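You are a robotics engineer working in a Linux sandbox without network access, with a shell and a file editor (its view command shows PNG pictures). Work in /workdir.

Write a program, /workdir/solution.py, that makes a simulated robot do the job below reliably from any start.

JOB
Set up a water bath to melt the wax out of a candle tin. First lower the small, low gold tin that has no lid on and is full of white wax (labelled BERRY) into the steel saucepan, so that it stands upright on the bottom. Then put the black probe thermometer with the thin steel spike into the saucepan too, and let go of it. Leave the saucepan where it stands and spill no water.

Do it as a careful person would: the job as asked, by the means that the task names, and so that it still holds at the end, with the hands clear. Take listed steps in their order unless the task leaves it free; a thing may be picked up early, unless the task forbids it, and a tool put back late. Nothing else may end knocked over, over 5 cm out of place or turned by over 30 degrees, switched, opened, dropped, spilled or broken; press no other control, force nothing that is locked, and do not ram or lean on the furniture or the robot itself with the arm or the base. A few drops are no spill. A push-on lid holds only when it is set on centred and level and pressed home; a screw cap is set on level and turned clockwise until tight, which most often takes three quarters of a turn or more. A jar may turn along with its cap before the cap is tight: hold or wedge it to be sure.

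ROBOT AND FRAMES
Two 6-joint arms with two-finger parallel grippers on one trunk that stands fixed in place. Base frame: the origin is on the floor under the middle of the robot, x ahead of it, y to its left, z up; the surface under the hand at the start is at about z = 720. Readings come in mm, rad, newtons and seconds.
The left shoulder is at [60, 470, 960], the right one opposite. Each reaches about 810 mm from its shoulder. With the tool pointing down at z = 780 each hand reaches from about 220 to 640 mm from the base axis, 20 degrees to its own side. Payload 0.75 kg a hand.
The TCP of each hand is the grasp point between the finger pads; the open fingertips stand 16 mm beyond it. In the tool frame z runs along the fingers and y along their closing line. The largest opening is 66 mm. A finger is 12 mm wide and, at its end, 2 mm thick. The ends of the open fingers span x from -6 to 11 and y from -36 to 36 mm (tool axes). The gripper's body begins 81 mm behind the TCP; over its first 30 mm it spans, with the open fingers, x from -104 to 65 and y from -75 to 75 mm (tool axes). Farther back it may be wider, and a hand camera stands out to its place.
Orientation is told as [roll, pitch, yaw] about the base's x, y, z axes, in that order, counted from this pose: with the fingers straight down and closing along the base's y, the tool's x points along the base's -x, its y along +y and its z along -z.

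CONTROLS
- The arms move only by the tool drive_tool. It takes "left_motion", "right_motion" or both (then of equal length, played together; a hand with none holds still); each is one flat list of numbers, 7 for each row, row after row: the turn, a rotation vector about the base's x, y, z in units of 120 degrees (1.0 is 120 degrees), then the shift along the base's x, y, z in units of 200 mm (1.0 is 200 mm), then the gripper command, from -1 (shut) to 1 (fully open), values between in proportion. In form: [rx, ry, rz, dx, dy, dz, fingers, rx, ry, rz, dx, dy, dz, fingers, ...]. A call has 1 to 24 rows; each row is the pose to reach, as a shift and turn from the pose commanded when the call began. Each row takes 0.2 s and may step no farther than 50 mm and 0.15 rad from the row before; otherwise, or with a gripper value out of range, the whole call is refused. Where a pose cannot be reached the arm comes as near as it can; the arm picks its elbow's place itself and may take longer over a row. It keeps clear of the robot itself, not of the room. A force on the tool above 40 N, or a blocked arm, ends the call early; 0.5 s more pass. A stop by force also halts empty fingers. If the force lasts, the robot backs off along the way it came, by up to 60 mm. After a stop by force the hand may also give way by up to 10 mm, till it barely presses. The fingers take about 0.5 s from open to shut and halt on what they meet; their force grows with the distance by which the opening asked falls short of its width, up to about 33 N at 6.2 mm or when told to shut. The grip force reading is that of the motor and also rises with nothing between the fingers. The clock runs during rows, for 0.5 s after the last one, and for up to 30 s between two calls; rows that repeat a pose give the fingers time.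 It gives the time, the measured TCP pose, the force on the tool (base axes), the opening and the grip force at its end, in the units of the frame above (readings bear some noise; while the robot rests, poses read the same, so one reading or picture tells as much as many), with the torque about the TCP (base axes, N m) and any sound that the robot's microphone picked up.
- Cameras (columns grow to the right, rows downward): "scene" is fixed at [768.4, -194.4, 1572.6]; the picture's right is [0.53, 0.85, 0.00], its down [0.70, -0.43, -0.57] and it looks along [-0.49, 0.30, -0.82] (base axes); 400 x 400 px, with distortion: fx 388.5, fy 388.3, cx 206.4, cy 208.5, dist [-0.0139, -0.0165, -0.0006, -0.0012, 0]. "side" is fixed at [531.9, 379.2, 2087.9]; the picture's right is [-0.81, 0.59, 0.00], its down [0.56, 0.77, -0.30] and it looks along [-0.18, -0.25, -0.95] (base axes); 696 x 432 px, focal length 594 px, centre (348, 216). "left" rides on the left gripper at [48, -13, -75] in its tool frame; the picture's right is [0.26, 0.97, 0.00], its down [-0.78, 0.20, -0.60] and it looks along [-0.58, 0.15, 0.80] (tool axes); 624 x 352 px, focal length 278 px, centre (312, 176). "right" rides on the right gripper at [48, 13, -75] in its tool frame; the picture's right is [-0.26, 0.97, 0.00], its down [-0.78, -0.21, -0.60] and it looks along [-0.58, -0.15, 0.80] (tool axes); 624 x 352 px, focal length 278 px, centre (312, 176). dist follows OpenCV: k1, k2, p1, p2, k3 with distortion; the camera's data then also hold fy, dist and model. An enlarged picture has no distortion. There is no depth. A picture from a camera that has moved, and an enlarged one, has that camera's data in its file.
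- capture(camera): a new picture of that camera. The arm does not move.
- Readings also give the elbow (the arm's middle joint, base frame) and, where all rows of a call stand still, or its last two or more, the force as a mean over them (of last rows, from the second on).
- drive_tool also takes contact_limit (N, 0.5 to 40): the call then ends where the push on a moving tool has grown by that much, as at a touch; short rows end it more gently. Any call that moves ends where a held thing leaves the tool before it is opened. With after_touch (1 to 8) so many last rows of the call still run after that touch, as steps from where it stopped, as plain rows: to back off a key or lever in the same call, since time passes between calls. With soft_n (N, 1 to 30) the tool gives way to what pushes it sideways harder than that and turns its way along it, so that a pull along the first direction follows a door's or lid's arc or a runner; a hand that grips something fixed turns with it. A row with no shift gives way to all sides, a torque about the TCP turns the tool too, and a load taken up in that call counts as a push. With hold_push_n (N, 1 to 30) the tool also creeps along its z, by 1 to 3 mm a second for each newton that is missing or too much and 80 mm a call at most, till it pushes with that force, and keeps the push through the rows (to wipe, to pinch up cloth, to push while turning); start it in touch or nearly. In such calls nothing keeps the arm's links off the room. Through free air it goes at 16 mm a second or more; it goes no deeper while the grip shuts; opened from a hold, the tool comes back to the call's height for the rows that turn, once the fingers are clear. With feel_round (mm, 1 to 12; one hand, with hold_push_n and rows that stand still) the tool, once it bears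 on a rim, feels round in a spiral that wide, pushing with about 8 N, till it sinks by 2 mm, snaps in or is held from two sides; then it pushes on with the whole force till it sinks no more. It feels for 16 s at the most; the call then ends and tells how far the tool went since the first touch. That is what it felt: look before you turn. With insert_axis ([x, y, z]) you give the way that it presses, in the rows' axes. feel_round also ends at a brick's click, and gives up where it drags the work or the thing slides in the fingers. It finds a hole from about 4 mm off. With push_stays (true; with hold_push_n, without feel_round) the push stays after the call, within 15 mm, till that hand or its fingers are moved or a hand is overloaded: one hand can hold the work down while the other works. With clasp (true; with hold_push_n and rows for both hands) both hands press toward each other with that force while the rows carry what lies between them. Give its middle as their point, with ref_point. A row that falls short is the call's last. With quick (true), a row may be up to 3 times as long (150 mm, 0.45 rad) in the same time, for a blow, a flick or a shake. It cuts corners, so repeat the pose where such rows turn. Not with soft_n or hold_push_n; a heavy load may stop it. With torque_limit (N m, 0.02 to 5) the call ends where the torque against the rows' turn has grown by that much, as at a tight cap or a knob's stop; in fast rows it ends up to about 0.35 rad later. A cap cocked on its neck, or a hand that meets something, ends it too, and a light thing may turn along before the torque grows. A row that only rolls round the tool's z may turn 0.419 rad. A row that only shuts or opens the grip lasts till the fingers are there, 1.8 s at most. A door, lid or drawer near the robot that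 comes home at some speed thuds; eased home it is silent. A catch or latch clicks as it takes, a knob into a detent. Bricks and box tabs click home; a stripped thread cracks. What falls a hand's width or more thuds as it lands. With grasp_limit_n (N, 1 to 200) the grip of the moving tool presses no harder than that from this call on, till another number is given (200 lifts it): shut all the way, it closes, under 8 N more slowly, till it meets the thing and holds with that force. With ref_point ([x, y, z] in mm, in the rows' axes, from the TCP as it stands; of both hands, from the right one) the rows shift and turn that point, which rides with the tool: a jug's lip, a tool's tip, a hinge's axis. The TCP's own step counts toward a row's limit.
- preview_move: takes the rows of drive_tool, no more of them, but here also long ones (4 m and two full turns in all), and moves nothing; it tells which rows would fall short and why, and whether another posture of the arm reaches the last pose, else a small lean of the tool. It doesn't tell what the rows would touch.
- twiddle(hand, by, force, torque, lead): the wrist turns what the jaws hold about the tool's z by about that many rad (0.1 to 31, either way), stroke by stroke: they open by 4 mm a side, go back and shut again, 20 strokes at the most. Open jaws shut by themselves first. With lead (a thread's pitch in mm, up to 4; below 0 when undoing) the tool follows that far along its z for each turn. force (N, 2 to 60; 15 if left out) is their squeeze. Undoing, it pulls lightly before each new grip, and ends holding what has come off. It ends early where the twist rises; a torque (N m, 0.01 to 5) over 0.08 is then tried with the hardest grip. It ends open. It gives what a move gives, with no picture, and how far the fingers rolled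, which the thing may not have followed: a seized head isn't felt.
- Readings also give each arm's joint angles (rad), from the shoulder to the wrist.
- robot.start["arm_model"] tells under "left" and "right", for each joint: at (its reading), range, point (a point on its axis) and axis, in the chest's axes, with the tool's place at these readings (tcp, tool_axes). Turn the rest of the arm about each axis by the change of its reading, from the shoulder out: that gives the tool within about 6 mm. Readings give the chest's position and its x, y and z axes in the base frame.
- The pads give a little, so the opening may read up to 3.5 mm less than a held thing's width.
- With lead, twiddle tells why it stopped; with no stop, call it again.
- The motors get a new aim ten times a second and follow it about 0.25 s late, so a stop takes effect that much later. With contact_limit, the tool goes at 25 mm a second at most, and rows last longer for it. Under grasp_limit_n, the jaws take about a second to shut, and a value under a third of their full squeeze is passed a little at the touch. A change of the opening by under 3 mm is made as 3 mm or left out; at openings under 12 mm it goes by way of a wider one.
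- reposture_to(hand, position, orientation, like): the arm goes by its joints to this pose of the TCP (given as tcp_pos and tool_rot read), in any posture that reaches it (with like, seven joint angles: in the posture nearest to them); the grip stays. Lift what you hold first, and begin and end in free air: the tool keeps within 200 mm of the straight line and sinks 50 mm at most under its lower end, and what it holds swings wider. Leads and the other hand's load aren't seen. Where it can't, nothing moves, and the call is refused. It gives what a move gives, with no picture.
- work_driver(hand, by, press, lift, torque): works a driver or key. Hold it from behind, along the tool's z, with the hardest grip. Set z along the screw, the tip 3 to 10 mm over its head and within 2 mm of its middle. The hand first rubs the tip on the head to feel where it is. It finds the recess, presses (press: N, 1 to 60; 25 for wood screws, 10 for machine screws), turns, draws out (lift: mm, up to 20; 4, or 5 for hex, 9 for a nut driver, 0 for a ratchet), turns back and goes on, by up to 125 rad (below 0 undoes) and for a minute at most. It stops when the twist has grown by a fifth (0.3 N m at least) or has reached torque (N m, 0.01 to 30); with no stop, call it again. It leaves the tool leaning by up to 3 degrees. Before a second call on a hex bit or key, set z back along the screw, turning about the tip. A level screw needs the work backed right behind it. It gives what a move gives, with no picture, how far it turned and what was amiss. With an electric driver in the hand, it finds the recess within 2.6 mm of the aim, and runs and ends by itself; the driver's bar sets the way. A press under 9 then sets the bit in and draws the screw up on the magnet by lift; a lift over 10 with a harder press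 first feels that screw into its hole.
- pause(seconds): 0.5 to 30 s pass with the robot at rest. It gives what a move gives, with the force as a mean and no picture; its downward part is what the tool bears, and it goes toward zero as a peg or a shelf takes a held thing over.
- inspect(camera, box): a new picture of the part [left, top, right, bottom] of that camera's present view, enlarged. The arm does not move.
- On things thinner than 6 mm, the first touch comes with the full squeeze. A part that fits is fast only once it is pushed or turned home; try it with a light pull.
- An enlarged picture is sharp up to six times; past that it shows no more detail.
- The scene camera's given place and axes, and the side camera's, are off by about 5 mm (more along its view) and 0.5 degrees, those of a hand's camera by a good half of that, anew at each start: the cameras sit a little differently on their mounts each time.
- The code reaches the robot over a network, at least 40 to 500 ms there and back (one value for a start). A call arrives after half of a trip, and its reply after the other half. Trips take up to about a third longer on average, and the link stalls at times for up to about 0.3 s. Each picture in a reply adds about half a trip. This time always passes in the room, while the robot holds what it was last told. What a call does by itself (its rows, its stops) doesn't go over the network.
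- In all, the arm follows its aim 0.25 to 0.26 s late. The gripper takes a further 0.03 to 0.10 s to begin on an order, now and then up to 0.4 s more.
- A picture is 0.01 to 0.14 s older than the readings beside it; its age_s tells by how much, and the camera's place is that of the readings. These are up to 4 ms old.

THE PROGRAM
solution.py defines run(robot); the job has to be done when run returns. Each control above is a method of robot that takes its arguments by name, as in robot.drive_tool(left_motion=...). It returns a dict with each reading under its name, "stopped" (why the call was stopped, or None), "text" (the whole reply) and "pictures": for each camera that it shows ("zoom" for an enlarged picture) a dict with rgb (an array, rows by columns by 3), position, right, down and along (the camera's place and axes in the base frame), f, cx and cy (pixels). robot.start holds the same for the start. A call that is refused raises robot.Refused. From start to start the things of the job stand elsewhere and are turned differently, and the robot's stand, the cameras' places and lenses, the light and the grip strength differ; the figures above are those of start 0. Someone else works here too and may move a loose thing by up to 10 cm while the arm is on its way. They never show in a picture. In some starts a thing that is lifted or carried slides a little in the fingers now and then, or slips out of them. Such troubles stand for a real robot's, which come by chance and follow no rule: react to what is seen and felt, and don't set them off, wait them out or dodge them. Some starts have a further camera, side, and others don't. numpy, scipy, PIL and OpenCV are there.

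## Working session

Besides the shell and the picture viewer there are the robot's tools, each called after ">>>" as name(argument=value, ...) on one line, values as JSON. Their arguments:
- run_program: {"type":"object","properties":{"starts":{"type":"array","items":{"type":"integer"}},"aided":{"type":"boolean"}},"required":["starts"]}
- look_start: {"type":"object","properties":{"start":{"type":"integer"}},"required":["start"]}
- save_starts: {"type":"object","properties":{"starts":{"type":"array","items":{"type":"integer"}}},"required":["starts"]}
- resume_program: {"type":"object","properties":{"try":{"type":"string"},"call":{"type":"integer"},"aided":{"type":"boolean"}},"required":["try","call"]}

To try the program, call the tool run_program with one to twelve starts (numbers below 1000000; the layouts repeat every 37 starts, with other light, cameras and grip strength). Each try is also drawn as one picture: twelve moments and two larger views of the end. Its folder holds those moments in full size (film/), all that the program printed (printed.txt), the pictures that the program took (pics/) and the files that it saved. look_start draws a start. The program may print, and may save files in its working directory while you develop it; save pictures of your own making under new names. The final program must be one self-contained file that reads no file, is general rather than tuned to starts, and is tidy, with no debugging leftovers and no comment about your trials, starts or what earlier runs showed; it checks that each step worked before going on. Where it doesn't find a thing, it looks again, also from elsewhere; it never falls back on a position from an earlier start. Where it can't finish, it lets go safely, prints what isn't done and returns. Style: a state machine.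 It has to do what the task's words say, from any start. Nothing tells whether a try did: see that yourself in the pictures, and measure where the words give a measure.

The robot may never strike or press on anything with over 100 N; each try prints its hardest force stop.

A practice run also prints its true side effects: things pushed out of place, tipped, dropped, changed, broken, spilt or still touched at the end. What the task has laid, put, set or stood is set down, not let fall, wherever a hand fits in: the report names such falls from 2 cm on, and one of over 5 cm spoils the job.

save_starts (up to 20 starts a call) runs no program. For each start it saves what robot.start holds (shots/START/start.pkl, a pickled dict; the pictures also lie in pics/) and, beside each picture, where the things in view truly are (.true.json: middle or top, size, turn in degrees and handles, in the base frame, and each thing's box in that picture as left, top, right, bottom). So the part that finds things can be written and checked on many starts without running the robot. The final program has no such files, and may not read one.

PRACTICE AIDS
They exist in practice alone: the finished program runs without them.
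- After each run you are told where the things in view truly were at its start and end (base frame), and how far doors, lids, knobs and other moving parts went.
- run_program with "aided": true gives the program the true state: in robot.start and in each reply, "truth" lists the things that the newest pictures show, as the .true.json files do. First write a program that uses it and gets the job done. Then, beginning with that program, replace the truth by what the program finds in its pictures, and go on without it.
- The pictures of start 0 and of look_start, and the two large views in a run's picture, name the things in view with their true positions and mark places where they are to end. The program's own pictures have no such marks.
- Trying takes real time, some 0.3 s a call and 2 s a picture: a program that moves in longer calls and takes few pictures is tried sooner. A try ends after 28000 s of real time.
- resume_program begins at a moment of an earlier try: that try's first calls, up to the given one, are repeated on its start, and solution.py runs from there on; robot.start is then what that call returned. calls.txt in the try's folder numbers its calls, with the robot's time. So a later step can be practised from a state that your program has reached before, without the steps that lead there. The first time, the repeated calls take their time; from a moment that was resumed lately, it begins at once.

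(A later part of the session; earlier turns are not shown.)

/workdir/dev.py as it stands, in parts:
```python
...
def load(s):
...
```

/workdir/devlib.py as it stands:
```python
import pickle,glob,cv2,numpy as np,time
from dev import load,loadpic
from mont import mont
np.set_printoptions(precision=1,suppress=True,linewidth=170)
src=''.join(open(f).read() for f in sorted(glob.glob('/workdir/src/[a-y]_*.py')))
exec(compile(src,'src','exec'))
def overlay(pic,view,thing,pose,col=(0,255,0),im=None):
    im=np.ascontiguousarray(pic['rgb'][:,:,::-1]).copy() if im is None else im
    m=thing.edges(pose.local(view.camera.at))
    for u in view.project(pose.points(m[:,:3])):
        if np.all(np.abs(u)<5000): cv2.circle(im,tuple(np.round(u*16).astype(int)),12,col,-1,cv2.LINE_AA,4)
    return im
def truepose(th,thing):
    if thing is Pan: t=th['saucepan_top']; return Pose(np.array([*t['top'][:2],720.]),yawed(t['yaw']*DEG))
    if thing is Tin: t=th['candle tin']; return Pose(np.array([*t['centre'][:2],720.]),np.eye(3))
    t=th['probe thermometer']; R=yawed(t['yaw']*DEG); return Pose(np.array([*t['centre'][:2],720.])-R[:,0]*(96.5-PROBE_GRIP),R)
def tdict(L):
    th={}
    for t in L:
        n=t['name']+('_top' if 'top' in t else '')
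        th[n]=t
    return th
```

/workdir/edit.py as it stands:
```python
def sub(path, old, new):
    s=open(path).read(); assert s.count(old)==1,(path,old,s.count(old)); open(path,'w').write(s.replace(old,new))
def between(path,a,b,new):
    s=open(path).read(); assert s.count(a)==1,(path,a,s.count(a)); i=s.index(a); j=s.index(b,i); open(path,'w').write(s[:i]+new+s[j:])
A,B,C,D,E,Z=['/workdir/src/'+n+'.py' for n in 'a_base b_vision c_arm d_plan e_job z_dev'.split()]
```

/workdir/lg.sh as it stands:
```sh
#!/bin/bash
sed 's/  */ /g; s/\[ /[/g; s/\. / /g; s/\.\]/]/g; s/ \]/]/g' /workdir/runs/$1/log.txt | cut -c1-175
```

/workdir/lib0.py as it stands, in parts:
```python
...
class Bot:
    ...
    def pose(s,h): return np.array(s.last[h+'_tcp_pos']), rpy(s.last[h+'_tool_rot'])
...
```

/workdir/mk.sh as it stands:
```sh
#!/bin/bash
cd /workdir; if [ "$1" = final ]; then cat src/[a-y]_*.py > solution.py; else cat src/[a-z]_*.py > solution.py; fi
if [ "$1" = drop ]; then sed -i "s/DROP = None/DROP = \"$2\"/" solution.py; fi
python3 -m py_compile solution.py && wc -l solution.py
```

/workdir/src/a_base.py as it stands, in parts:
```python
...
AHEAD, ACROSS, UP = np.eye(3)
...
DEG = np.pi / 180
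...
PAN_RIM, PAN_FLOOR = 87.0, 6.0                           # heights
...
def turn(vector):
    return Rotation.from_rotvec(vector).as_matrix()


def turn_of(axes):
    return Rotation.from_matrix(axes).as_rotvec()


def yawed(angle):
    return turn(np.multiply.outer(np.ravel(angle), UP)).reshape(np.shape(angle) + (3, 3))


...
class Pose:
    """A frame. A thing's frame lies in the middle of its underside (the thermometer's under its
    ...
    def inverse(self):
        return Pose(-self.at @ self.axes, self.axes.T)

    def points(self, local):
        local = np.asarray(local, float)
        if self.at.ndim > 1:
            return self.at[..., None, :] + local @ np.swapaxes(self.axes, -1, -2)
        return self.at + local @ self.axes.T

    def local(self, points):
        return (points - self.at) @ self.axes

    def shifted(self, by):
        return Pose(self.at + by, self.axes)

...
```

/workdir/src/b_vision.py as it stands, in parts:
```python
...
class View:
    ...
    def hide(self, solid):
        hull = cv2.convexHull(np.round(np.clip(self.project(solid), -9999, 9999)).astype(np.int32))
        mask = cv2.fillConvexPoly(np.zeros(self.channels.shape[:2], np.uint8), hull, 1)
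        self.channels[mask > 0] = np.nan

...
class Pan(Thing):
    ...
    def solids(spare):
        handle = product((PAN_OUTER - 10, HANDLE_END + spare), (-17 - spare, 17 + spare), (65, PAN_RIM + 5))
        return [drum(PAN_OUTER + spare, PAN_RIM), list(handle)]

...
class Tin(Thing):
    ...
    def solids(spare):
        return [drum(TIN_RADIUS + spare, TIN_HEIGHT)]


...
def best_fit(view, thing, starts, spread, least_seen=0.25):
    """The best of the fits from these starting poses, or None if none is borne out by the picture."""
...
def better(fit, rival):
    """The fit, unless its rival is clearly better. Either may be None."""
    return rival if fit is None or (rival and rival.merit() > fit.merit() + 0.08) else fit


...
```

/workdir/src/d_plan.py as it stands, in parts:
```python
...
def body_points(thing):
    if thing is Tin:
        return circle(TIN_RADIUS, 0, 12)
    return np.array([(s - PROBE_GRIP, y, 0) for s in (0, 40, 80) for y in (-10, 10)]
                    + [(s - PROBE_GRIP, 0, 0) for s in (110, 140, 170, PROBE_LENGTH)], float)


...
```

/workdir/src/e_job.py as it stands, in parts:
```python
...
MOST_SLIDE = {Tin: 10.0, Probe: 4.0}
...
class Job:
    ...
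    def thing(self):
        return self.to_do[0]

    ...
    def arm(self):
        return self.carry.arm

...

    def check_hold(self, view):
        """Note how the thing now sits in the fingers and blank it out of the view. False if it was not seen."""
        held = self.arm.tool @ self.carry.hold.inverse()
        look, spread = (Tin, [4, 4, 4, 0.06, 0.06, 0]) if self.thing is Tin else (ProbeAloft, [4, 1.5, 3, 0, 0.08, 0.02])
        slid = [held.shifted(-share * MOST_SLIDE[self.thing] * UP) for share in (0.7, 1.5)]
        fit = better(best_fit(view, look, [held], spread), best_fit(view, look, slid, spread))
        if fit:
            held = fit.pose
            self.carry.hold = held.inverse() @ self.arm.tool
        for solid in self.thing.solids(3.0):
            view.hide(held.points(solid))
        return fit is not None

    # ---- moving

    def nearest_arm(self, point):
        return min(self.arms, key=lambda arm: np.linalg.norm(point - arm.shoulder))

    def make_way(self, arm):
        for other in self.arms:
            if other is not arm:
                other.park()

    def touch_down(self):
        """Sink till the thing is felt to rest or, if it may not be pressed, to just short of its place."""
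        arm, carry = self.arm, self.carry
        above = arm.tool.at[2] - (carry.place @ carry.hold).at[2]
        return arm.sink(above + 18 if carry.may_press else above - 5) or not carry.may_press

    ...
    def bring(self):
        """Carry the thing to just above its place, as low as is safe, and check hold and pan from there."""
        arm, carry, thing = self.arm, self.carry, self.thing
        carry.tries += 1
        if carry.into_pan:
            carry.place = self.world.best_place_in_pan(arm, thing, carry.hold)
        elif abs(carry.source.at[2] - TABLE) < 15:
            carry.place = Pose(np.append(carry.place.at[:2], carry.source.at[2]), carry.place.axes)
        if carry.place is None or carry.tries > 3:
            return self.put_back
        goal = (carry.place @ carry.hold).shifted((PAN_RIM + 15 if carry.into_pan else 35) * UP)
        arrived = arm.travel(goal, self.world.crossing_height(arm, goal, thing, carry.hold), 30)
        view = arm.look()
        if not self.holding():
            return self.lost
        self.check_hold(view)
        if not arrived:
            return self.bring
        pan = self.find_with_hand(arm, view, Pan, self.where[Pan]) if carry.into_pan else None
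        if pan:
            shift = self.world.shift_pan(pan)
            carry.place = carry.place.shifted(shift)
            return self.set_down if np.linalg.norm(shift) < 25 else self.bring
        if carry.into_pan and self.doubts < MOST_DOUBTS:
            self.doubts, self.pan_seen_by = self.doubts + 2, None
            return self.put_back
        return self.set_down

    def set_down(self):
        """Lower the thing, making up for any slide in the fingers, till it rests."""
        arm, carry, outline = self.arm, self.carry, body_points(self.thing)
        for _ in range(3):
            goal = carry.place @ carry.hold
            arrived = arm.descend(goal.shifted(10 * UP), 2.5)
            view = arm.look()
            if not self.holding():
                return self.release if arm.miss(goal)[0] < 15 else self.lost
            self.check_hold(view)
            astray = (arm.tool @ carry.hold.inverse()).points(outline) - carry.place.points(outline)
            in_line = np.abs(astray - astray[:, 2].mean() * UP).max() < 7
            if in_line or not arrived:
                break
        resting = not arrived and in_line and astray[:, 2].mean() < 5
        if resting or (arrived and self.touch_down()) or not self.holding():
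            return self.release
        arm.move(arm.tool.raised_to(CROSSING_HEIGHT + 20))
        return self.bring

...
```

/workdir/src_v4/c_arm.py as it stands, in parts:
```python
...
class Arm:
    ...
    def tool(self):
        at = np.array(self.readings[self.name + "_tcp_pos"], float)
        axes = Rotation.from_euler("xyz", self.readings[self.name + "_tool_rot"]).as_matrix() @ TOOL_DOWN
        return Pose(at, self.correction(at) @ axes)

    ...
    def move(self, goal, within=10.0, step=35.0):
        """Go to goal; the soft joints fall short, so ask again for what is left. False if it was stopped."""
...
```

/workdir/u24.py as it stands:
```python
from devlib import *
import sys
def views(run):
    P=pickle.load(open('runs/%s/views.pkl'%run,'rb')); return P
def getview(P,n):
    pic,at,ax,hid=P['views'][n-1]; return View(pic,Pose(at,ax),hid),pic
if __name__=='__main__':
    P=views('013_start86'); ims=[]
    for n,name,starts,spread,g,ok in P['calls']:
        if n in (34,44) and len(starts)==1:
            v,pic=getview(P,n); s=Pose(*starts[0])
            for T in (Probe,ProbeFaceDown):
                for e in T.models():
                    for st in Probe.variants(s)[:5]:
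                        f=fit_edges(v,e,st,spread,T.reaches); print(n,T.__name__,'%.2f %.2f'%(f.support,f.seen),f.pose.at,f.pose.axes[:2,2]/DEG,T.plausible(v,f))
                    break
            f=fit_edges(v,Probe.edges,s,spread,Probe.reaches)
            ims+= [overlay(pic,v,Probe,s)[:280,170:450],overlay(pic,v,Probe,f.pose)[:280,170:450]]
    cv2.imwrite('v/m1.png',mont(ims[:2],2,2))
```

View /workdir/v/m.png

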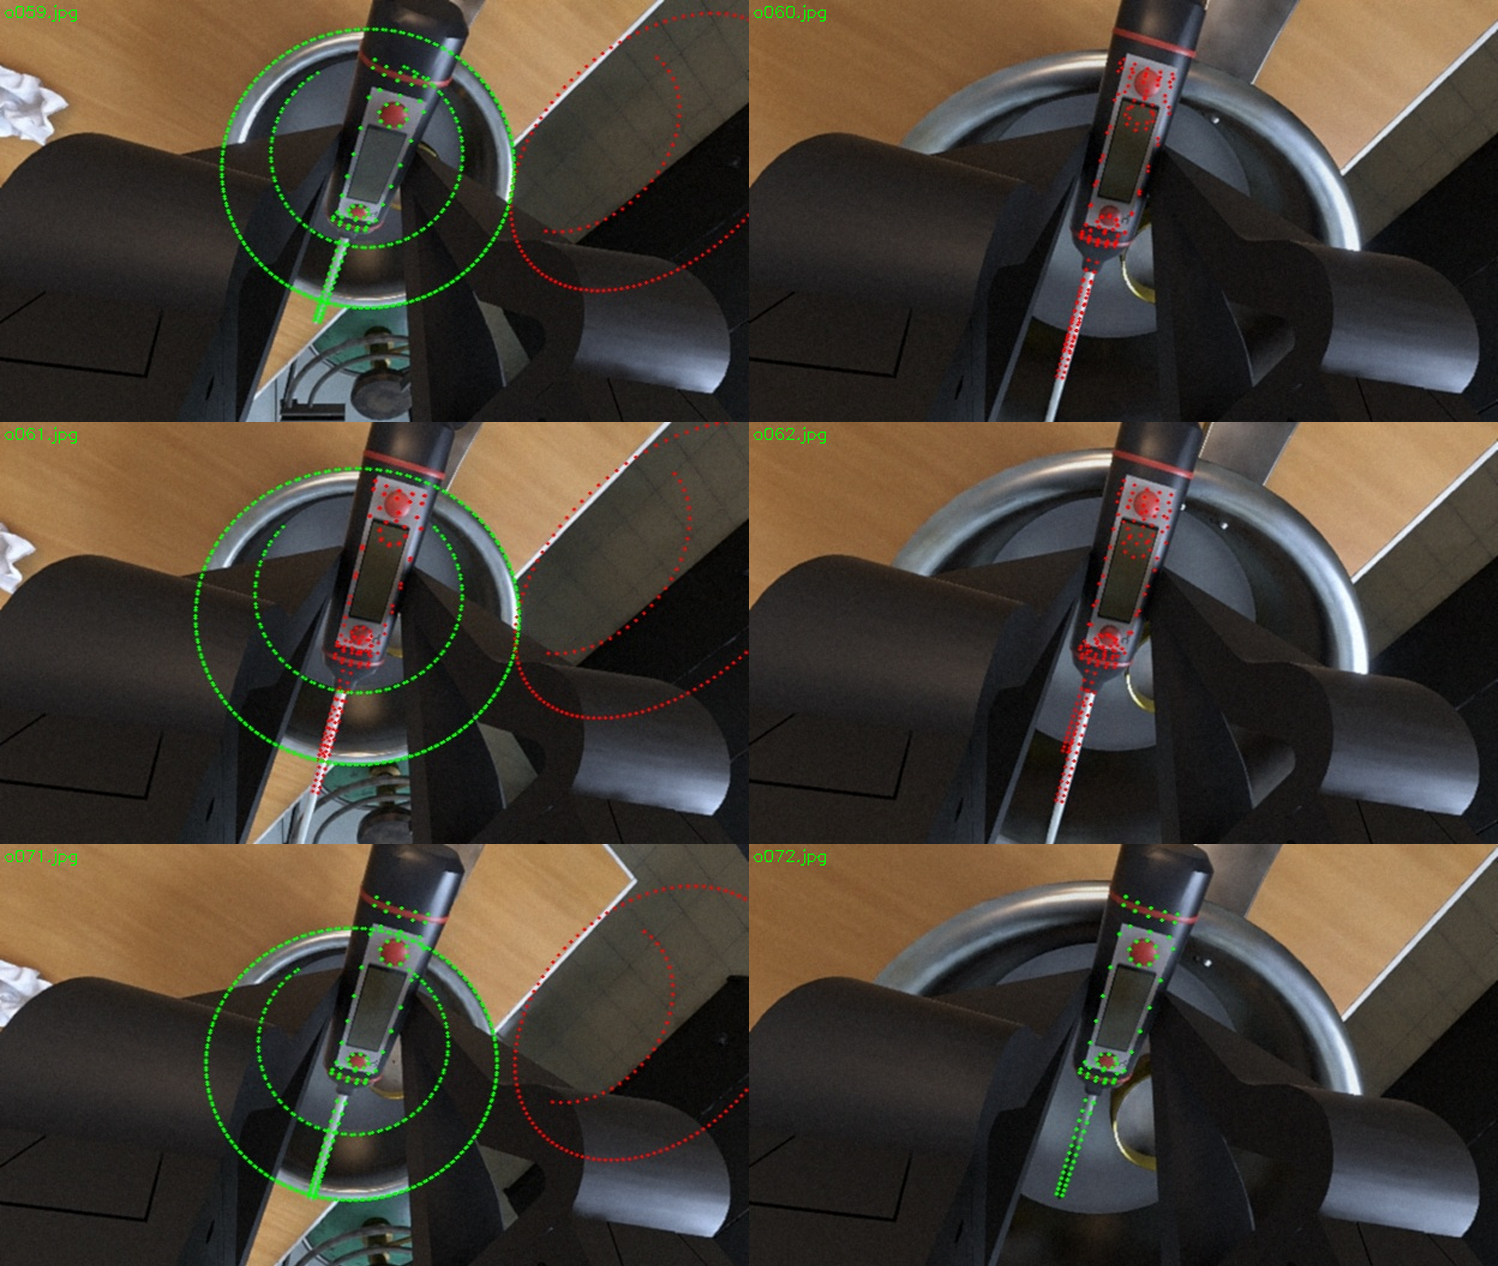

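```bash
cd /workdir && ./lg.sh 015_start77 | awk '/== grasp.*left candle/{n++} n>=1' | grep -v "NO sup 0.[0-2]" | head -95
```

```text
== grasp t52 left candle tin cost 0.8 src [299.1 22 719.3] hold [4 0 25.5] [0 5 0] place [397.9 344.5 725.5] -30 skew [0.4 -1.1 0]
 l t54 cmd [0 0 0] [0 0 0] got [-0.1 0.1 -0.3] [0 -0 -0.1] at [300.5 18.4 744.8] F [0 0 6] op 57.0 
 l t55 cmd [0 0 35] [0 0 0] got [-3.5 6.7 10.2] [2 1 -0] at [297 25.1 755] F [8 -15 -9] op 57.0 
 l t57 cmd [3.5 -6.7 24.8] [-2 -1 0] got [2.5 -5.5 25.7] [-1.6 -0.8 -0.1] at [299.5 19.6 780.7] F [6 -8 1] op 0.0 stopped in row 2 (left hand): the held thing left the tool; t
 fit o027 candl NO sup 0.64 seen 0.40 [299.3 18.8 726.1] d [1.7 -4.3 -22.2] n [-4.1 4.2] yaw -60
== lost t57 left candle tin cost 0.8 src [299.1 22 719.3] hold [3.8 0 25.5] [0 5 -0.2] place [397.9 344.5 725.5] -30 skew [0.4 -1.1 0]
 l t59 cmd [0 0 0] [0 0 0] got [0 0 0] [-0.1 0.1 0.1] at [299.5 19.6 780.7] F [-2 4 0] op 65.9 
 l t60 cmd [0 0 104.3] [0 0 0] got [-0.3 0.4 87.2] [1.5 0.8 -0.1] at [299.2 20 867.9] F [-1 1 -7] op 65.9 
 l t61 cmd [0.3 -0.4 17.1] [-1.5 -0.8 0.1] got [1 -2.1 20.5] [-1.7 -0.9 -0] at [300.2 17.9 888.4] F [9 -16 -2] op 65.9 
== search t61 left candle tin cost 0.8 src [299.1 22 719.3] hold [3.8 0 25.5] [0 5 -0.2] place [397.9 344.5 725.5] -30 skew [0.4 -1.1 0]
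 l t64 cmd [-0.3 452 141.7] [-2.8 -4.8 60.3] got [1.2 447.1 156.2] [-3.1 -6 60.2] at [301.4 465 1044.6] F [1 -1 -10] op 65.9 
== survey t64 left candle tin cost 0.8 src [299.1 22 719.3] hold [3.8 0 25.5] [0 5 -0.2] place [397.9 344.5 725.5] -30 skew [0.4 -1.1 0]
 fit o029 candl ok sup 0.89 seen 1.00 [299.6 42 720] d [-0.4 1.5 0] n [0 0] yaw 0
== plan t64 left candle tin cost 0.8 src [299.1 22 719.3] hold [3.8 0 25.5] [0 5 -0.2] place [397.9 344.5 725.5] -30 skew [0.4 -1.1 0]
== approach t64 left candle tin cost 0.8 src [299.6 42 720] hold [4 0 25.5] [0 5 0] place [397.9 344.5 725.5] -30 skew [0.4 -1.1 0]
 l t68 cmd [-7.5 -413.2 -159.6] [3 5.7 -59.8] got [-7.8 -406.2 -155.1] [2.2 5 -59] at [293.6 58.8 889.5] F [-9 16 -2] op 65.9 
 l t69 cmd [0.3 -7 -32.2] [0.9 0.3 -0.9] got [-0.9 -7.3 -31.2] [1.1 0.6 -0.9] at [292.7 51.5 858.3] F [-8 17 1] op 65.9 
 fit o031 candl ok sup 0.94 seen 1.00 [296.6 23.3 723.6] d [-3 -18.6 3.6] n [0 0] yaw -60
 l t71 cmd [9 -37.1 -37.4] [-0.2 -0.3 0] got [10.2 -37.5 -38.9] [-0.1 -0.4 -0.3] at [302.9 14 819.4] F [-10 20 1] op 65.9 
 fit o032 candl ok sup 0.89 seen 1.00 [297.4 21.9 721.1] d [0.8 -1.4 -2.6] n [0.6 0.3] yaw -60
 l t72 cmd [-0.7 1.9 -33] [-0.4 0.7 0.4] got [-1 -1.9 -28.2] [-1 -0.1 -0.1] at [301.9 12.1 791.2] F [2 -4 5] op 65.9 
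 l t73 cmd [0.3 3.8 -4.8] [0.7 0.8 0.4] got [-0.2 2.7 -6] [0.6 0.7 0.4] at [301.7 14.8 785.2] F [-1 -2 4] op 65.9 
 fit o033 candl ok sup 0.90 seen 1.00 [297.7 21.6 719.8] d [-0.8 -0.8 -1.3] n [-0.6 -0.5] yaw -60
 l t74 cmd [-1.8 1.2 -19] [0.6 -0.6 -0] got [-0.7 3 -18] [0.5 -0.1 0.1] at [301 17.8 767.2] F [3 -4 5] op 65.9 
 fit o034 candl ok sup 0.90 seen 0.97 [296.1 21 719.2] d [-0.8 -0.1 -0.6] n [0 0] yaw -60
 l t75 cmd [-2.7 -0.5 -19.5] [0.1 -0.5 -0.1] got [-2.2 -0.1 -19.4] [0.2 -0.3 0] at [298.8 17.7 747.8] F [4 -4 4] op 65.9 
 l t76 cmd [-0 -0 -3] [0 0 0] got [-0.5 0.5 -4] [0.1 0.1 0] at [298.3 18.2 743.8] F [0 1 5] op 65.9 
 fit o035 candl ok sup 0.92 seen 0.80 [295.9 21 719.2] d [-0.3 -0 0.1] n [0 0] yaw -60
== grasp t76 left candle tin cost 0.8 src [295.9 21 719.2] hold [4 0 25.5] [0 5 0] place [397.9 344.5 725.5] -30 skew [0.3 -1.3 0]
 l t77 cmd [0 0 0] [0 0 0] got [0 0 -0.3] [0.1 -0.1 -0] at [298.3 18.2 743.5] F [-4 10 6] op 57.0 
 l t78 cmd [0 0 35] [0 0 0] got [-3.6 6.9 11] [2.1 1.2 0] at [294.7 25.1 754.5] F [7 -13 -10] op 57.0 
 l t80 cmd [3.6 -6.9 24] [-2.1 -1.2 -0] got [3 -5 21.6] [-1.5 -0.9 -0.1] at [297.7 20.1 776.1] F [0 3 -8] op 48.1 
 fit o036 candl NO sup 0.85 seen 0.79 [291 19.7 720.2] d [-4.8 -3.8 -24.7] n [0.2 0.8] yaw -60
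== put_back t80 left candle tin cost 0.8 src [295.9 21 719.2] hold [3.6 0 24.3] [0 5.3 0.1] place [397.9 344.5 725.5] -30 skew [0.3 -1.3 0]
 l t81 cmd [-0 -2.3 -20.6] [-0.6 -0.3 0.1] got [0.4 -0.5 1.7] [0 -0.1 -0] at [298.1 19.6 777.8] F [-2 3 0] op 0.0 stopped in row 1 (left hand): the held thing left the tool; t
== release t81 left candle tin cost 0.8 src [295.9 21 719.2] hold [3.6 0 24.3] [0 5.3 0.1] place [295.9 21 719.2] -60 skew [0.3 -1.3 0]
 l t82 cmd [0 0 0] [0 0 0] got [0 -0.1 0] [-0 0 -0] at [298.1 19.5 777.8] F [-1 2 0] op 65.9 
 l t84 cmd [3.4 -6.4 69.6] [0 -0 -0] got [1.5 -2.5 52] [1.7 0.8 -0.1] at [299.6 17 829.8] F [-1 3 -9] op 65.9 
 l t85 cmd [1.9 -3.9 17.6] [-1.7 -0.8 0.1] got [2.4 -4.2 18.7] [-1.6 -0.8 0] at [302 12.8 848.5] F [2 -5 -6] op 65.9 
 fit o037 candl ok sup 0.90 seen 1.00 [292.8 20 722.4] d [-3.5 -2.7 -31.2] n [0 0] yaw -60
== plan t85 left candle tin cost 0.8 src [295.9 21 719.2] hold [3.6 0 24.3] [0 5.3 0.1] place [295.9 21 719.2] -60 skew [0.3 -1.3 0]
== approach t85 left candle tin cost 0.8 src [292.8 20 722.4] hold [4 0 25.5] [0 5 0] place [397.9 344.5 725.5] -30 skew [0.3 -1.3 0]
 l t86 cmd [0 0 36.5] [0 0 0] got [1.1 -2.5 35.1] [-0.2 -0.1 -0] at [303.1 10.3 883.6] F [0 1 -9] op 65.9 
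 l t87 cmd [-15.9 19.5 1.4] [-0.8 -0.2 -0] got [-11.6 17 8.5] [-1.2 -0.5 -0.1] at [291.5 27.3 892.1] F [12 -22 -1] op 65.9 
 l t88 cmd [-4.3 2.5 -32.5] [0.4 0.3 0.1] got [-4.2 2.1 -20.1] [-0.9 -0.3 0.4] at [287.3 29.4 872] F [6 -12 2] op 65.9 
 l t88 cmd [-0.1 0.4 -12.4] [1.3 0.7 -0.3] got [-0.9 0.8 -4.7] [0.6 0.2 -0.1] at [286.4 30.2 867.3] F [0 5 4] op 65.9 
 fit o038 candl ok sup 0.93 seen 1.00 [292.3 20.2 724] d [-0.5 0.2 1.6] n [0 0] yaw -60
 l t90 cmd [11 -18.9 -46.1] [0.7 0.5 -0.2] got [8.3 -17.2 -50.2] [1.2 0.7 -0.4] at [294.7 13 817.1] F [-10 20 1] op 65.9 
 fit o039 candl ok sup 0.88 seen 1.00 [291.6 19.2 721.2] d [-0.7 -1 -2.7] n [0.8 0.5] yaw -60
 l t92 cmd [2.1 0.5 -30.5] [-1 0.6 0.2] got [2.9 -3.8 -26.9] [-1.4 0.3 -0.1] at [297.6 9.2 790.2] F [2 -6 4] op 65.9 
 l t92 cmd [-0.8 4.3 -3.6] [0.4 0.4 0.3] got [-1.3 4.3 -4.6] [0.3 0.6 0.4] at [296.3 13.5 785.6] F [2 -6 5] op 65.9 
 fit o040 candl ok sup 0.90 seen 1.00 [292.1 19.7 719.6] d [-0.9 -0.3 -1.6] n [-0.7 -0.3] yaw -60
 l t94 cmd [-2 0.7 -19.5] [0.4 -0.9 -0.2] got [0 2.1 -17.1] [0.2 -0.9 0] at [296.3 15.6 768.5] F [3 -5 4] op 65.9 
 fit o041 candl ok sup 0.90 seen 0.96 [290.8 19.2 719.3] d [-0.6 -0 -0.3] n [0 0] yaw -60
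 l t95 cmd [-3.4 -0.1 -20.7] [0.2 -0.1 -0.2] got [-3.9 0.8 -22.7] [0.5 -0.2 -0.5] at [292.4 16.4 745.8] F [0 0 4] op 65.9 
 l t96 cmd [-0 -0 -1.5] [0 0 0] got [0.3 -0.1 -1.5] [-0 -0 -0] at [292.7 16.3 744.3] F [0 0 4] op 65.9 
 fit o042 candl ok sup 0.91 seen 0.80 [290.8 18.9 719.1] d [0 -0.4 -0.2] n [0 0] yaw -60
== grasp t96 left candle tin cost 0.8 src [290.8 18.9 719.1] hold [4 0 25.5] [0 5 0] place [397.9 344.5 725.5] -30 skew [0.5 -1.3 0]
 l t97 cmd [0 0 0] [0 0 0] got [-0.2 0.1 -0.4] [-0 0 -0] at [292.5 16.4 743.9] F [-4 10 6] op 57.0 
 l t98 cmd [0 0 35] [0 0 0] got [-4.2 7.4 10.6] [2.2 1.2 0.1] at [288.3 23.8 754.5] F [5 -7 -8] op 58.5 
 l t99 cmd [4.2 -7.4 24.4] [-2.2 -1.2 -0] got [3.4 -6.4 23] [-1.7 -0.8 -0] at [291.7 17.4 777.5] F [0 2 -8] op 57.0 
 fit o043 candl ok sup 0.92 seen 0.76 [290.9 18.7 741] d [0.9 -1.4 -11.7] n [-1 2.7] yaw -60
 fit o043 candl ok sup 0.92 seen 0.76 [291 18.7 741] d [0.9 -1.5 -4.7] n [-1 2.8] yaw -60
== put_back t99 left candle tin cost 0.8 src [290.8 18.9 719.1] hold [3.4 -0.4 36.3] [0.8 8.6 -0.3] place [397.9 344.5 725.5] -30 skew [0.5 -1.3 0]
 l t100 cmd [0.5 -1.6 -10.1] [2.7 1 -0.1] got [4.3 -7.4 12.4] [0.4 -0.2 0] at [296 10 789.9] F [-11 20 2] op 57.0 
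 l t101 cmd [-3.8 5.8 -22.5] [2.3 1.2 -0.1] got [-3.6 5.3 -22.5] [2.4 1.3 0] at [292.4 15.3 767.4] F [-10 21 3] op 57.0 
 l t102 cmd [-0 -0 -3] [0 0 0] got [-0.3 0.3 -2.1] [0 0 0] at [292.1 15.6 765.3] F [-5 12 2] op 57.0 
 l t103 cmd [-0 -0 -3] [0 0 0] got [0.2 0 -2.9] [0 -0 0] at [292.3 15.6 762.4] F [-5 12 4] op 57.0 
 l t104 cmd [-0 -0 -3] [0 0 0] got [0.2 -0.5 -2.2] [-0 -0 -0] at [292.5 15.1 760.2] F [-3 10 3] op 57.0 
 l t104 cmd [-0 -0 -3] [0 0 0] got [-0.3 0.4 -3.4] [0 0 0] at [292.2 15.5 756.8] F [-5 13 5] op 57.0 
 l t105 cmd [-0 -0 -3] [0 0 0] got [0.2 -0.5 -0.6] [-0.1 -0.2 0.1] at [292.4 15 756.2] F [-4 9 7] op 57.0 
 l t106 cmd [-0 -0 -3] [0 0 0] got [0.2 -0.4 0] [-0.1 -0.1 0.1] at [292.6 14.6 756.2] F [-10 20 12] op 57.0 
 l t107 cmd [0 0 4.6] [0 0 0] got [0 -0.3 0.1] [-0 0 -0] at [292.6 14.3 756.3] F [-6 11 5] op 57.0 
== release t107 left candle tin cost 0.8 src [290.8 18.9 719.1] hold [3.4 -0.4 36.3] [0.8 8.6 -0.3] place [290.8 18.9 719.1] -60 skew [0.5 -1.3 0]
 l t108 cmd [0 0 0] [0 0 0] got [0.2 -0.5 -0.3] [-0.1 -0.1 -0.1] at [292.8 13.8 756] F [-1 0 3] op 65.9 
 l t110 cmd [4.2 -9.3 69.3] [0 -0 -0] got [1.2 -2.9 45.1] [2.3 1.2 -0.1] at [294 10.9 801.1] F [0 3 -7] op 65.9 
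 l t111 cmd [3 -6.4 24.2] [-2.3 -1.2 0.1] got [3.6 -7.5 23.4] [-2.1 -1 0] at [297.6 3.4 824.5] F [-1 2 -8] op 65.9 
 fit o044 candl ok sup 0.89 seen 1.00 [292.1 18.9 722] d [0.9 1.5 2] n [0 0] yaw -60
== plan t111 left candle tin cost 0.8 src [290.8 18.9 719.1] hold [3.4 -0.4 36.3] [0.8 8.6 -0.3] place [290.8 18.9 719.1] -60 skew [0.5 -1.3 0]
== approach t111 left candle tin cost 0.8 src [292.1 18.9 722] hold [4 0 25.5] [0 5 0] place [397.9 344.5 725.5] -30 skew [0.5 -1.3 0]
 l t112 cmd [0 0 60.5] [0 0 0] got [1.7 -4.5 60.7] [-0.1 -0.1 -0.1] at [299.3 -1.1 885.2] F [-1 1 -8] op 65.9 
 l t113 cmd [-12.9 29.8 -0.2] [-3.5 -1 0.3] got [-12.3 25.1 7.7] [-3.8 -1.4 0.2] at [287 24 892.9] F [10 -20 -1] op 65.9 
 l t114 cmd [-0.6 4.7 -33.6] [0.3 0.4 0.1] got [-1.6 6.4 -23.3] [-1 -0 0] at [285.4 30.4 869.6] F [5 -13 2] op 65.9 
 l t114 cmd [1 -1.7 -10.3] [1.3 0.5 0] got [-0.4 0.7 -4.3] [0.4 0.2 0] at [285 31.1 865.3] F [-9 18 0] op 65.9 
 fit o045 candl ok sup 0.92 seen 1.00 [291.7 19.3 723.4] d [-0.4 0.4 1.4] n [0 0] yaw -60
 l t116 cmd [11.9 -20.7 -44.7] [0.9 0.2 0] got [11.9 -19.5 -44.9] [1.2 0.5 0.1] at [296.9 11.6 820.4] F [-11 19 3] op 65.9 
 fit o046 candl ok sup 0.89 seen 1.00 [291.3 18.4 721] d [-0.4 -0.9 -2.4] n [0.7 0.6] yaw -60
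 l t117 cmd [-0.6 1.3 -34] [-0.9 0.5 -0] got [1 -2.6 -30.7] [-1.1 -0.2 -0.1] at [297.9 9 789.7] F [2 -6 5] op 65.9 
 l t118 cmd [-1.6 3.9 -3.3] [0.2 0.7 0] got [-2.6 5 -7.9] [0.1 0.7 0.2] at [295.3 14 781.8] F [1 -2 3] op 65.9 
 fit o047 candl ok sup 0.90 seen 1.00 [291.7 19.1 719.3] d [-0.9 -0.3 -1.8] n [-1 -0.6] yaw -60
 l t119 cmd [-1.8 -0.5 -16.1] [0.7 -1.1 -0.2] got [1.5 0.1 -11.6] [0.3 -0.6 0.2] at [296.8 14.1 770.2] F [2 -3 5] op 65.9 
 l t120 cmd [-3.3 -0.6 -4.5] [0.4 -0.5 -0.3] got [-2.7 -1.1 -4.3] [0.2 -0.5 -0.5] at [294.1 13 765.9] F [3 -5 5] op 65.9 
 fit o048 candl ok sup 0.91 seen 1.00 [290.2 18.2 719.4] d [-0.4 -0.3 0.1] n [0 0] yaw -60
 l t121 cmd [-1.8 1.5 -18] [0.2 0 0.2] got [-2.4 2.2 -17.9] [0.5 -0 -0] at [291.7 15.2 748] F [2 0 5] op 65.9 
 l t122 cmd [-0 -0 -3] [0 0 0] got [0 0 -3.4] [0 0 0] at [291.7 15.2 744.6] F [1 -2 5] op 65.9 
```

```bash
cd /workdir && ./lg.sh 015_start97 | grep -v "NO sup" | awk '/== bring/{n=1} /== plan/{n=0} n>=1' | head -90
```

```text
== bring t23 right candle tin cost 6.0 src [474.1 -141 720.3] hold [2.1 0.3 26.3] [-0.2 -9.5 0.1] place [359.8 37.9 728.2] 60 skew [-0.6 -1.8 0]
 r t24 cmd [0 0 74.7] [0 0 0] got [3.2 2.8 72.7] [0.2 0.1 0.2] at [479.8 -135.6 853] F [-1 -1 -9] op 57.0 
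 r t26 cmd [-119.2 175.4 3.6] [-0.8 0.2 15.1] got [-115.5 176.9 25.8] [0.9 -1.6 15] at [364.3 41.3 878.8] F [-14 -24 -3] op 57.0 
 fit o016 candl ok sup 1.00 seen 0.70 [364.1 40.3 849.8] d [-0.1 0.2 -2.6] n [-1.4 -2.2] yaw 60
 fit o016 candl ok sup 1.00 seen 0.70 [364.2 40.4 849.8] d [-0.1 0.2 4.4] n [-1.4 -2.2] yaw 60
 fit o016 sauce ok sup 0.76 seen 0.23 [373.6 60.8 721.6] d [1.8 2.1 -0.7] n [-1.9 -2.9] yaw 80
== set_down t26 right candle tin cost 6.0 src [474.1 -141 720.3] hold [2.2 0.3 28.9] [-0.6 -9.3 0.1] place [359.8 37.9 728.2] 60 skew [-0.6 -1.8 0]
 r t29 cmd [-3.6 -1.3 -111.6] [-2.2 1.4 0.1] got [-2.2 -2 -106.1] [-2 1.3 -0] at [362.1 39.3 772.7] F [0 0 4] op 57.0 
 r t30 cmd [-1.4 0.7 -5.5] [-0.2 0.1 0.1] got [-1.9 0.6 -6.2] [-0 0 -0.1] at [360.2 39.9 766.5] F [-1 -2 4] op 57.0 
 fit o017 candl ok sup 1.00 seen 0.70 [359.3 37.6 733.1] d [-0 -0.3 -4.5] n [-0.2 0.4] yaw 60
 fit o017 candl ok sup 1.00 seen 0.70 [359.4 37.7 733] d [0 -0.2 2.5] n [-0.2 0.4] yaw 60
 r t31 cmd [-0 -0 -3] [0 0 0] got [0.2 0.7 -2] [0.1 -0.1 0.1] at [360.4 40.6 764.5] F [3 4 4] op 57.0 
 r t32 cmd [-0 -0 -3] [0 0 0] got [0 -0.4 -3.2] [-0 -0 -0] at [360.4 40.2 761.3] F [1 2 4] op 57.0 
 r t32 cmd [-0 -0 -3] [0 0 0] got [-0.1 0.6 -1.2] [0.2 -0.1 -0.1] at [360.3 40.8 760.1] F [2 2 8] op 57.0 
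 r t33 cmd [-0 -0 -3] [0 0 0] got [0.2 0.4 -0.1] [0 -0 0] at [360.5 41.2 760] F [-5 -10 8] op 57.0 
 r t34 cmd [0 0 2.3] [0 0 0] got [0 0.1 0] [0 0 0] at [360.5 41.3 760] F [-10 -17 8] op 57.0 
== release t34 right candle tin cost 6.0 src [474.1 -141 720.3] hold [2.2 0.2 33.4] [-0.2 -9.7 0.1] place [359.8 37.9 728.2] 60 skew [-0.6 -1.8 0]
 r t35 cmd [0 0 0] [0 0 0] got [-0.1 -1.2 -4] [-0.5 0.3 0.1] at [360.4 40.1 756] F [-12 -21 4] op 65.7 
 r t37 cmd [-6.3 -9.4 69.1] [-0 -0 0] got [-7.1 -11.9 46.3] [-1.6 0.9 0.2] at [353.3 28.2 802.3] F [13 19 -6] op 66.1 
 r t38 cmd [0.8 2.5 22.8] [1.6 -0.9 -0.2] got [0.1 2.4 21.5] [1.3 -0.7 -0.1] at [353.4 30.6 823.8] F [14 23 -4] op 66.1 
== check_pan t38 right candle tin cost 6.0 src [474.1 -141 720.3] hold [2.2 0.2 33.4] [-0.2 -9.7 0.1] place [359.8 37.9 728.2] 60 skew [-0.6 -1.8 0]
 r t39 cmd [0 0 61.2] [0 0 0] got [0.2 -0.7 57.2] [-0.2 0.1 -0] at [353.6 29.9 881] F [-1 -2 -8] op 66.1 
 r t40 cmd [-24.8 -45.5 35] [1.5 -0.2 0] got [-22.8 -38.2 45.7] [2 -0.5 0.1] at [330.8 -8.3 926.7] F [11 21 2] op 66.1 
 r t40 cmd [-2 -7.3 -10.7] [-0.5 0.3 -0.1] got [-3.2 -7.8 -10.1] [-0.2 0.3 0.1] at [327.6 -16.1 916.6] F [12 21 1] op 66.1 
 fit o018 sauce ok sup 0.81 seen 0.76 [365.4 60.8 722.9] d [-6.4 2.1 0.7] n [-0.2 -1.7] yaw 80
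 fit o018 candl ok sup 0.93 seen 1.00 [352.2 35.7 725.2] d [0.9 0.2 -1.4] n [0.6 0.1] yaw -0
== bring t60 right thermometer cost 9.7 src [353.8 -106.7 720.9] hold [4 2.6 21.1] [-10.4 -0.4 0] place [428.3 70.9 795.2] 180 skew [-1.5 -0.3 -0]
 r t62 cmd [0 0 105.8] [0 0 0] got [-0.2 -1.7 88.2] [-1.5 1.3 0.3] at [351.5 -109.2 867.4] F [-2 -1 -10] op 20.5 
 r t62 cmd [0.2 1.7 17.6] [1.5 -1.3 -0.3] got [2.6 2.1 19.2] [1.5 -1.3 -0.4] at [354.1 -107.1 886.6] F [6 5 -6] op 20.5 
 r t64 cmd [60.4 175.4 27.1] [2.6 -28.7 -12.2] got [60.5 173.9 37.4] [4 -30.1 -11.4] at [414.6 66.8 924] F [-12 -27 -4] op 20.5 
 fit o024 therm ok sup 0.82 seen 0.98 [428.9 69.7 908.2] d [0.1 -0 0.2] n [-29.6 -0.8] yaw 180
 fit o024 therm ok sup 0.85 seen 0.98 [428.8 69.9 907.5] d [-0 0.2 2.4] n [-29 -0.8] yaw -180
 fit o024 sauce ok sup 0.98 seen 0.36 [373.6 43.5 719.3] d [8.8 -11.4 -1.3] n [-0.5 1.8] yaw 80
== set_down t64 right thermometer cost 9.7 src [353.8 -106.7 720.9] hold [4 2.6 21] [-10.4 -0.9 0.3] place [436.3 62.3 793.9] 180 skew [-1.5 -0.3 -0]
 r t67 cmd [7.9 -7.2 -103.8] [-0.8 1.8 -0.3] got [7.7 -2.8 -98.3] [-0.6 1.2 -0.2] at [422.3 64 825.7] F [3 6 4] op 20.5 
 r t68 cmd [0.2 -4.4 -5.5] [-0.2 0.6 -0.1] got [-0.8 -4.9 -9.7] [-0.3 0.6 -0.3] at [421.5 59.1 816] F [4 8 4] op 20.5 
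 r t68 cmd [2.4 1.1 1.5] [0.1 0 0.1] got [2 -0.4 0] [-0 0.1 -0.1] at [423.5 58.7 816] F [-14 -24 2] op 20.5 
 fit o025 therm ok sup 0.75 seen 0.98 [437.2 61.2 799.6] d [-0 -0 -0.1] n [-27.9 0.2] yaw -180
 fit o025 therm ok sup 0.74 seen 0.98 [437.2 61.3 799.4] d [-0.1 0 2.5] n [-27.7 0.2] yaw -180
 r t69 cmd [-0 -0 -3] [0 0 0] got [0.1 -0.2 -2.1] [-0.3 0.1 0.1] at [423.6 58.5 813.9] F [-10 -18 3] op 20.5 
 r t70 cmd [-0 -0 -3] [0 0 0] got [-0.2 0.5 -1.4] [0.1 0 0.1] at [423.4 59 812.5] F [-6 -10 3] op 20.5 
 r t71 cmd [-0 -0 -3] [0 0 0] got [0.2 0 -0.9] [0 -0 -0.1] at [423.6 59 811.6] F [-8 -15 5] op 20.5 
 r t72 cmd [-0 -0 -3] [0 0 0] got [0.4 0.4 -0.1] [0.2 -0.1 0] at [424 59.4 811.5] F [-10 -18 7] op 20.5 
 r t72 cmd [-0 -0 -3] [0 0 0] got [0.7 0.8 -1] [0.2 -0.2 -0] at [424.7 60.2 810.5] F [-5 -9 7] op 20.5 
 r t73 cmd [-0 -0 -3] [0 0 0] got [0.5 1.7 0] [0.5 -0.3 0.1] at [425.2 61.9 810.5] F [-2 0 10] op 20.5 
 r t74 cmd [0 0 2.6] [0 0 0] got [0.1 0.1 0] [-0 0 -0] at [425.3 62 810.5] F [-4 -7 8] op 20.5 
== release t74 right thermometer cost 9.7 src [353.8 -106.7 720.9] hold [4 2.6 21] [-10.4 -0.7 -0.1] place [436.3 62.3 793.9] 180 skew [-1.5 -0.3 -0]
 r t75 cmd [0 0 0] [0 0 0] got [-1 -1.9 -6.2] [-0.6 0.4 -0] at [424.3 60.1 804.3] F [-7 -13 3] op 29.3 
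 r t77 cmd [-32.8 -12.5 60.6] [-0 0 0] got [-31.1 -15.7 38.6] [-1.7 0.9 -0.1] at [393.2 44.4 842.9] F [12 22 -5] op 29.3 
 r t78 cmd [-1.7 3.2 22] [1.7 -0.9 0] got [-1.5 2.7 20.1] [1.3 -0.9 -0.1] at [391.7 47.1 863] F [11 20 -4] op 29.3 
== check_pan t78 right thermometer cost 9.7 src [353.8 -106.7 720.9] hold [4 2.6 21] [-10.4 -0.7 -0.1] place [436.3 62.3 793.9] 180 skew [-1.5 -0.3 -0]
 r t79 cmd [0 0 22] [0 0 0] got [-0.6 -1.9 19.8] [-0.2 0.1 0] at [391.1 45.2 882.8] F [0 -1 -9] op 66.1 
 r t81 cmd [24.2 -49.1 43.6] [11.3 20.8 -10.8] got [22.4 -43.3 44.1] [11.3 20.2 -11.6] at [413.5 1.9 926.9] F [0 2 -8] op 66.1 
 r t81 cmd [1.8 -5.8 -0.5] [0.5 0.4 0.9] got [1.5 -4.1 5.1] [0.9 0.4 0.8] at [415 -2.2 932] F [15 22 1] op 66.1 
 fit o026 sauce ok sup 0.90 seen 0.84 [373.5 48 719.9] d [0.8 1.7 0.6] n [-1.8 0.8] yaw 80
 fit o026 candl ok sup 0.90 seen 0.90 [354.3 30.2 729.6] d [0.9 0.4 1.6] n [0.4 0.3] yaw -0
 fit o026 therm ok sup 0.57 seen 1.00 [426 50.7 795.6] d [1.6 0.4 2.3] n [-28.5 1.3] yaw 174
== finish t81 right [] cost 9.7 src [353.8 -106.7 720.9] hold [4 2.6 21] [-10.4 -0.7 -0.1] place [436.3 62.3 793.9] 180 skew [0.4 0.1 -0]
 r t87 cmd [-90.4 -367.5 77.1] [5.3 28.4 -128.8] got [-83.5 -365.2 97.9] [2.5 25.5 -128.8] at [331.5 -367.4 1029.9] F [11 5 3] op 66.1 
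 r t89 cmd [-24.6 -100.2 21] [-3.2 2.8 -35.9] got [-25.4 -100.1 23.4] [-3.3 2.5 -35.8] at [306.1 -467.5 1053.3] F [12 2 4] op 66.1 
```

```bash
cd /workdir && cat > e15.py <<'EOF'
from edit import *
between(E, "    def check_hold(self, view):", "    # ---- moving", '''    def check_hold(self, view):
        """Note how the thing now sits in the fingers and blank it out of the view. False if it was not seen."""
        held = self.arm.tool @ self.carry.hold.inverse()
        look = ProbeAloft if self.thing is Probe else Tin
        spread = [4, 1.5, 3, 0, 0.08, 0.02] if self.thing is Probe else [4, 4, 4, 0.06, 0.06, 0]
        slid = [held.shifted(-share * MOST_SLIDE[self.thing] * UP) for share in (0.7, 1.5)]
        swung = [held @ Pose(np.zeros(3), turn(angle * ACROSS)) for angle in (-0.4, -0.2, 0.2, 0.4)]
        fit = best_fit(view, look, [held], spread)
        for starts in (slid, swung):
            fit = better(fit, best_fit(view, look, starts, spread))
        if fit:
            held = fit.pose
            self.carry.hold = held.inverse() @ self.arm.tool
        for solid in self.thing.solids(3.0):
            view.hide(held.points(solid))
        return fit is not None

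''')
sub(E, '''    def touch_down(self):''', '''    def above_place(self):
        """The hand's pose before it lowers its load. A spike enters the pan well short of the far wall."""
        carry = self.carry
        if not carry.into_pan:
            return (carry.place @ carry.hold).shifted(35 * UP)
        short = yawed(carry.place.yaw) @ AHEAD * (20 if self.thing is Probe else 0)
        return (carry.place @ carry.hold).shifted((PAN_RIM + 15) * UP - short)

    def touch_down(self):''')
sub(E, "        goal = (carry.place @ carry.hold).shifted((PAN_RIM + 15 if carry.into_pan else 35) * UP)\n", "        goal = self.above_place()\n")
sub(E, '''        arm, carry, outline = self.arm, self.carry, body_points(self.thing)
''', '''        arm, carry, outline = self.arm, self.carry, body_points(self.thing)
        if carry.into_pan and np.linalg.norm((self.above_place().at - arm.tool.at)[:2]) > 12:
            arm.move(self.above_place(), 20)
''')
EOF
python3 e15.py && ./mk.sh && cat > u28.py <<'EOF'
from u24 import *
import os
np.set_printoptions(precision=1)
cnt=0; t=0
for d in ['015_start74']+sorted(x[5:] for x in glob.glob('runs/01[35]_start*') if 'start74' not in x and 'start95' not in x):
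    P=views(d); last=None
    for n,name,starts,spread,g,ok in P['calls']:
        if len(starts)==1 and ((name=='ProbeAloft' and spread[1]==1.5) or (name=='Tin' and spread[0]==4)):
            T=ProbeAloft if name!='Tin' else Tin
            v,pic=getview(P,n); held=Pose(*starts[0]); t0=time.time()
            slid=[held.shifted(-s*(10 if T is Tin else 4)*UP) for s in (0.7,1.5)]
            swung=[held @ Pose(np.zeros(3), turn(a*ACROSS)) for a in (-0.4,-0.2,0.2,0.4)]
            f=better(best_fit(v,T,[held],spread),best_fit(v,T,slid,spread)); f2=better(f,best_fit(v,T,swung,spread)); cnt+=1; t+=time.time()-t0
            if f2 is not f or f is None:
                print(d,n,name,f and '%.2f'%f.support,f2 and ('%.2f'%f2.support,held.local(f2.pose.at),turn_of(held.axes.T@f2.pose.axes)/DEG))
print(cnt,t/cnt)
EOF
python3 u28.py
```

```text
1569 solution.py
015_start74 13 Tin None None
015_start74 60 ProbeAloft None ('0.95', array([3.5, 0.1, 0.1]), array([  0. , -24.4,  -0.1]))
015_start74 61 ProbeAloft None ('0.91', array([ 4.4,  0.1, -1.2]), array([  0. , -24.9,  -0.1]))
015_start74 62 ProbeAloft None ('0.95', array([ 4.3,  0.1, -1. ]), array([  0. , -25.3,  -0.1]))
015_start74 63 ProbeAloft None ('0.89', array([ 4.2,  0.1, -0.9]), array([  0. , -25.5,  -0.1]))
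015_start74 64 ProbeAloft None ('0.95', array([ 4.5,  0.1, -1.1]), array([  0. , -25.8,  -0.2]))
013_start60 14 Tin None None
015_start75 24 Tin 0.82 ('0.97', array([ 0.7,  0.5, -0.9]), array([ 1.6,  0.9, -0.2]))
015_start76 50 ProbeAloft None None
015_start77 27 Tin None None
015_start77 36 Tin None None
015_start79 26 Tin None None
015_start94 41 ProbeAloft None None
015_start94 52 ProbeAloft None ('0.92', array([ 7. ,  0.9, -3.7]), array([  0.3, -27.9,  -1.7]))
240 0.11177938282489777
```

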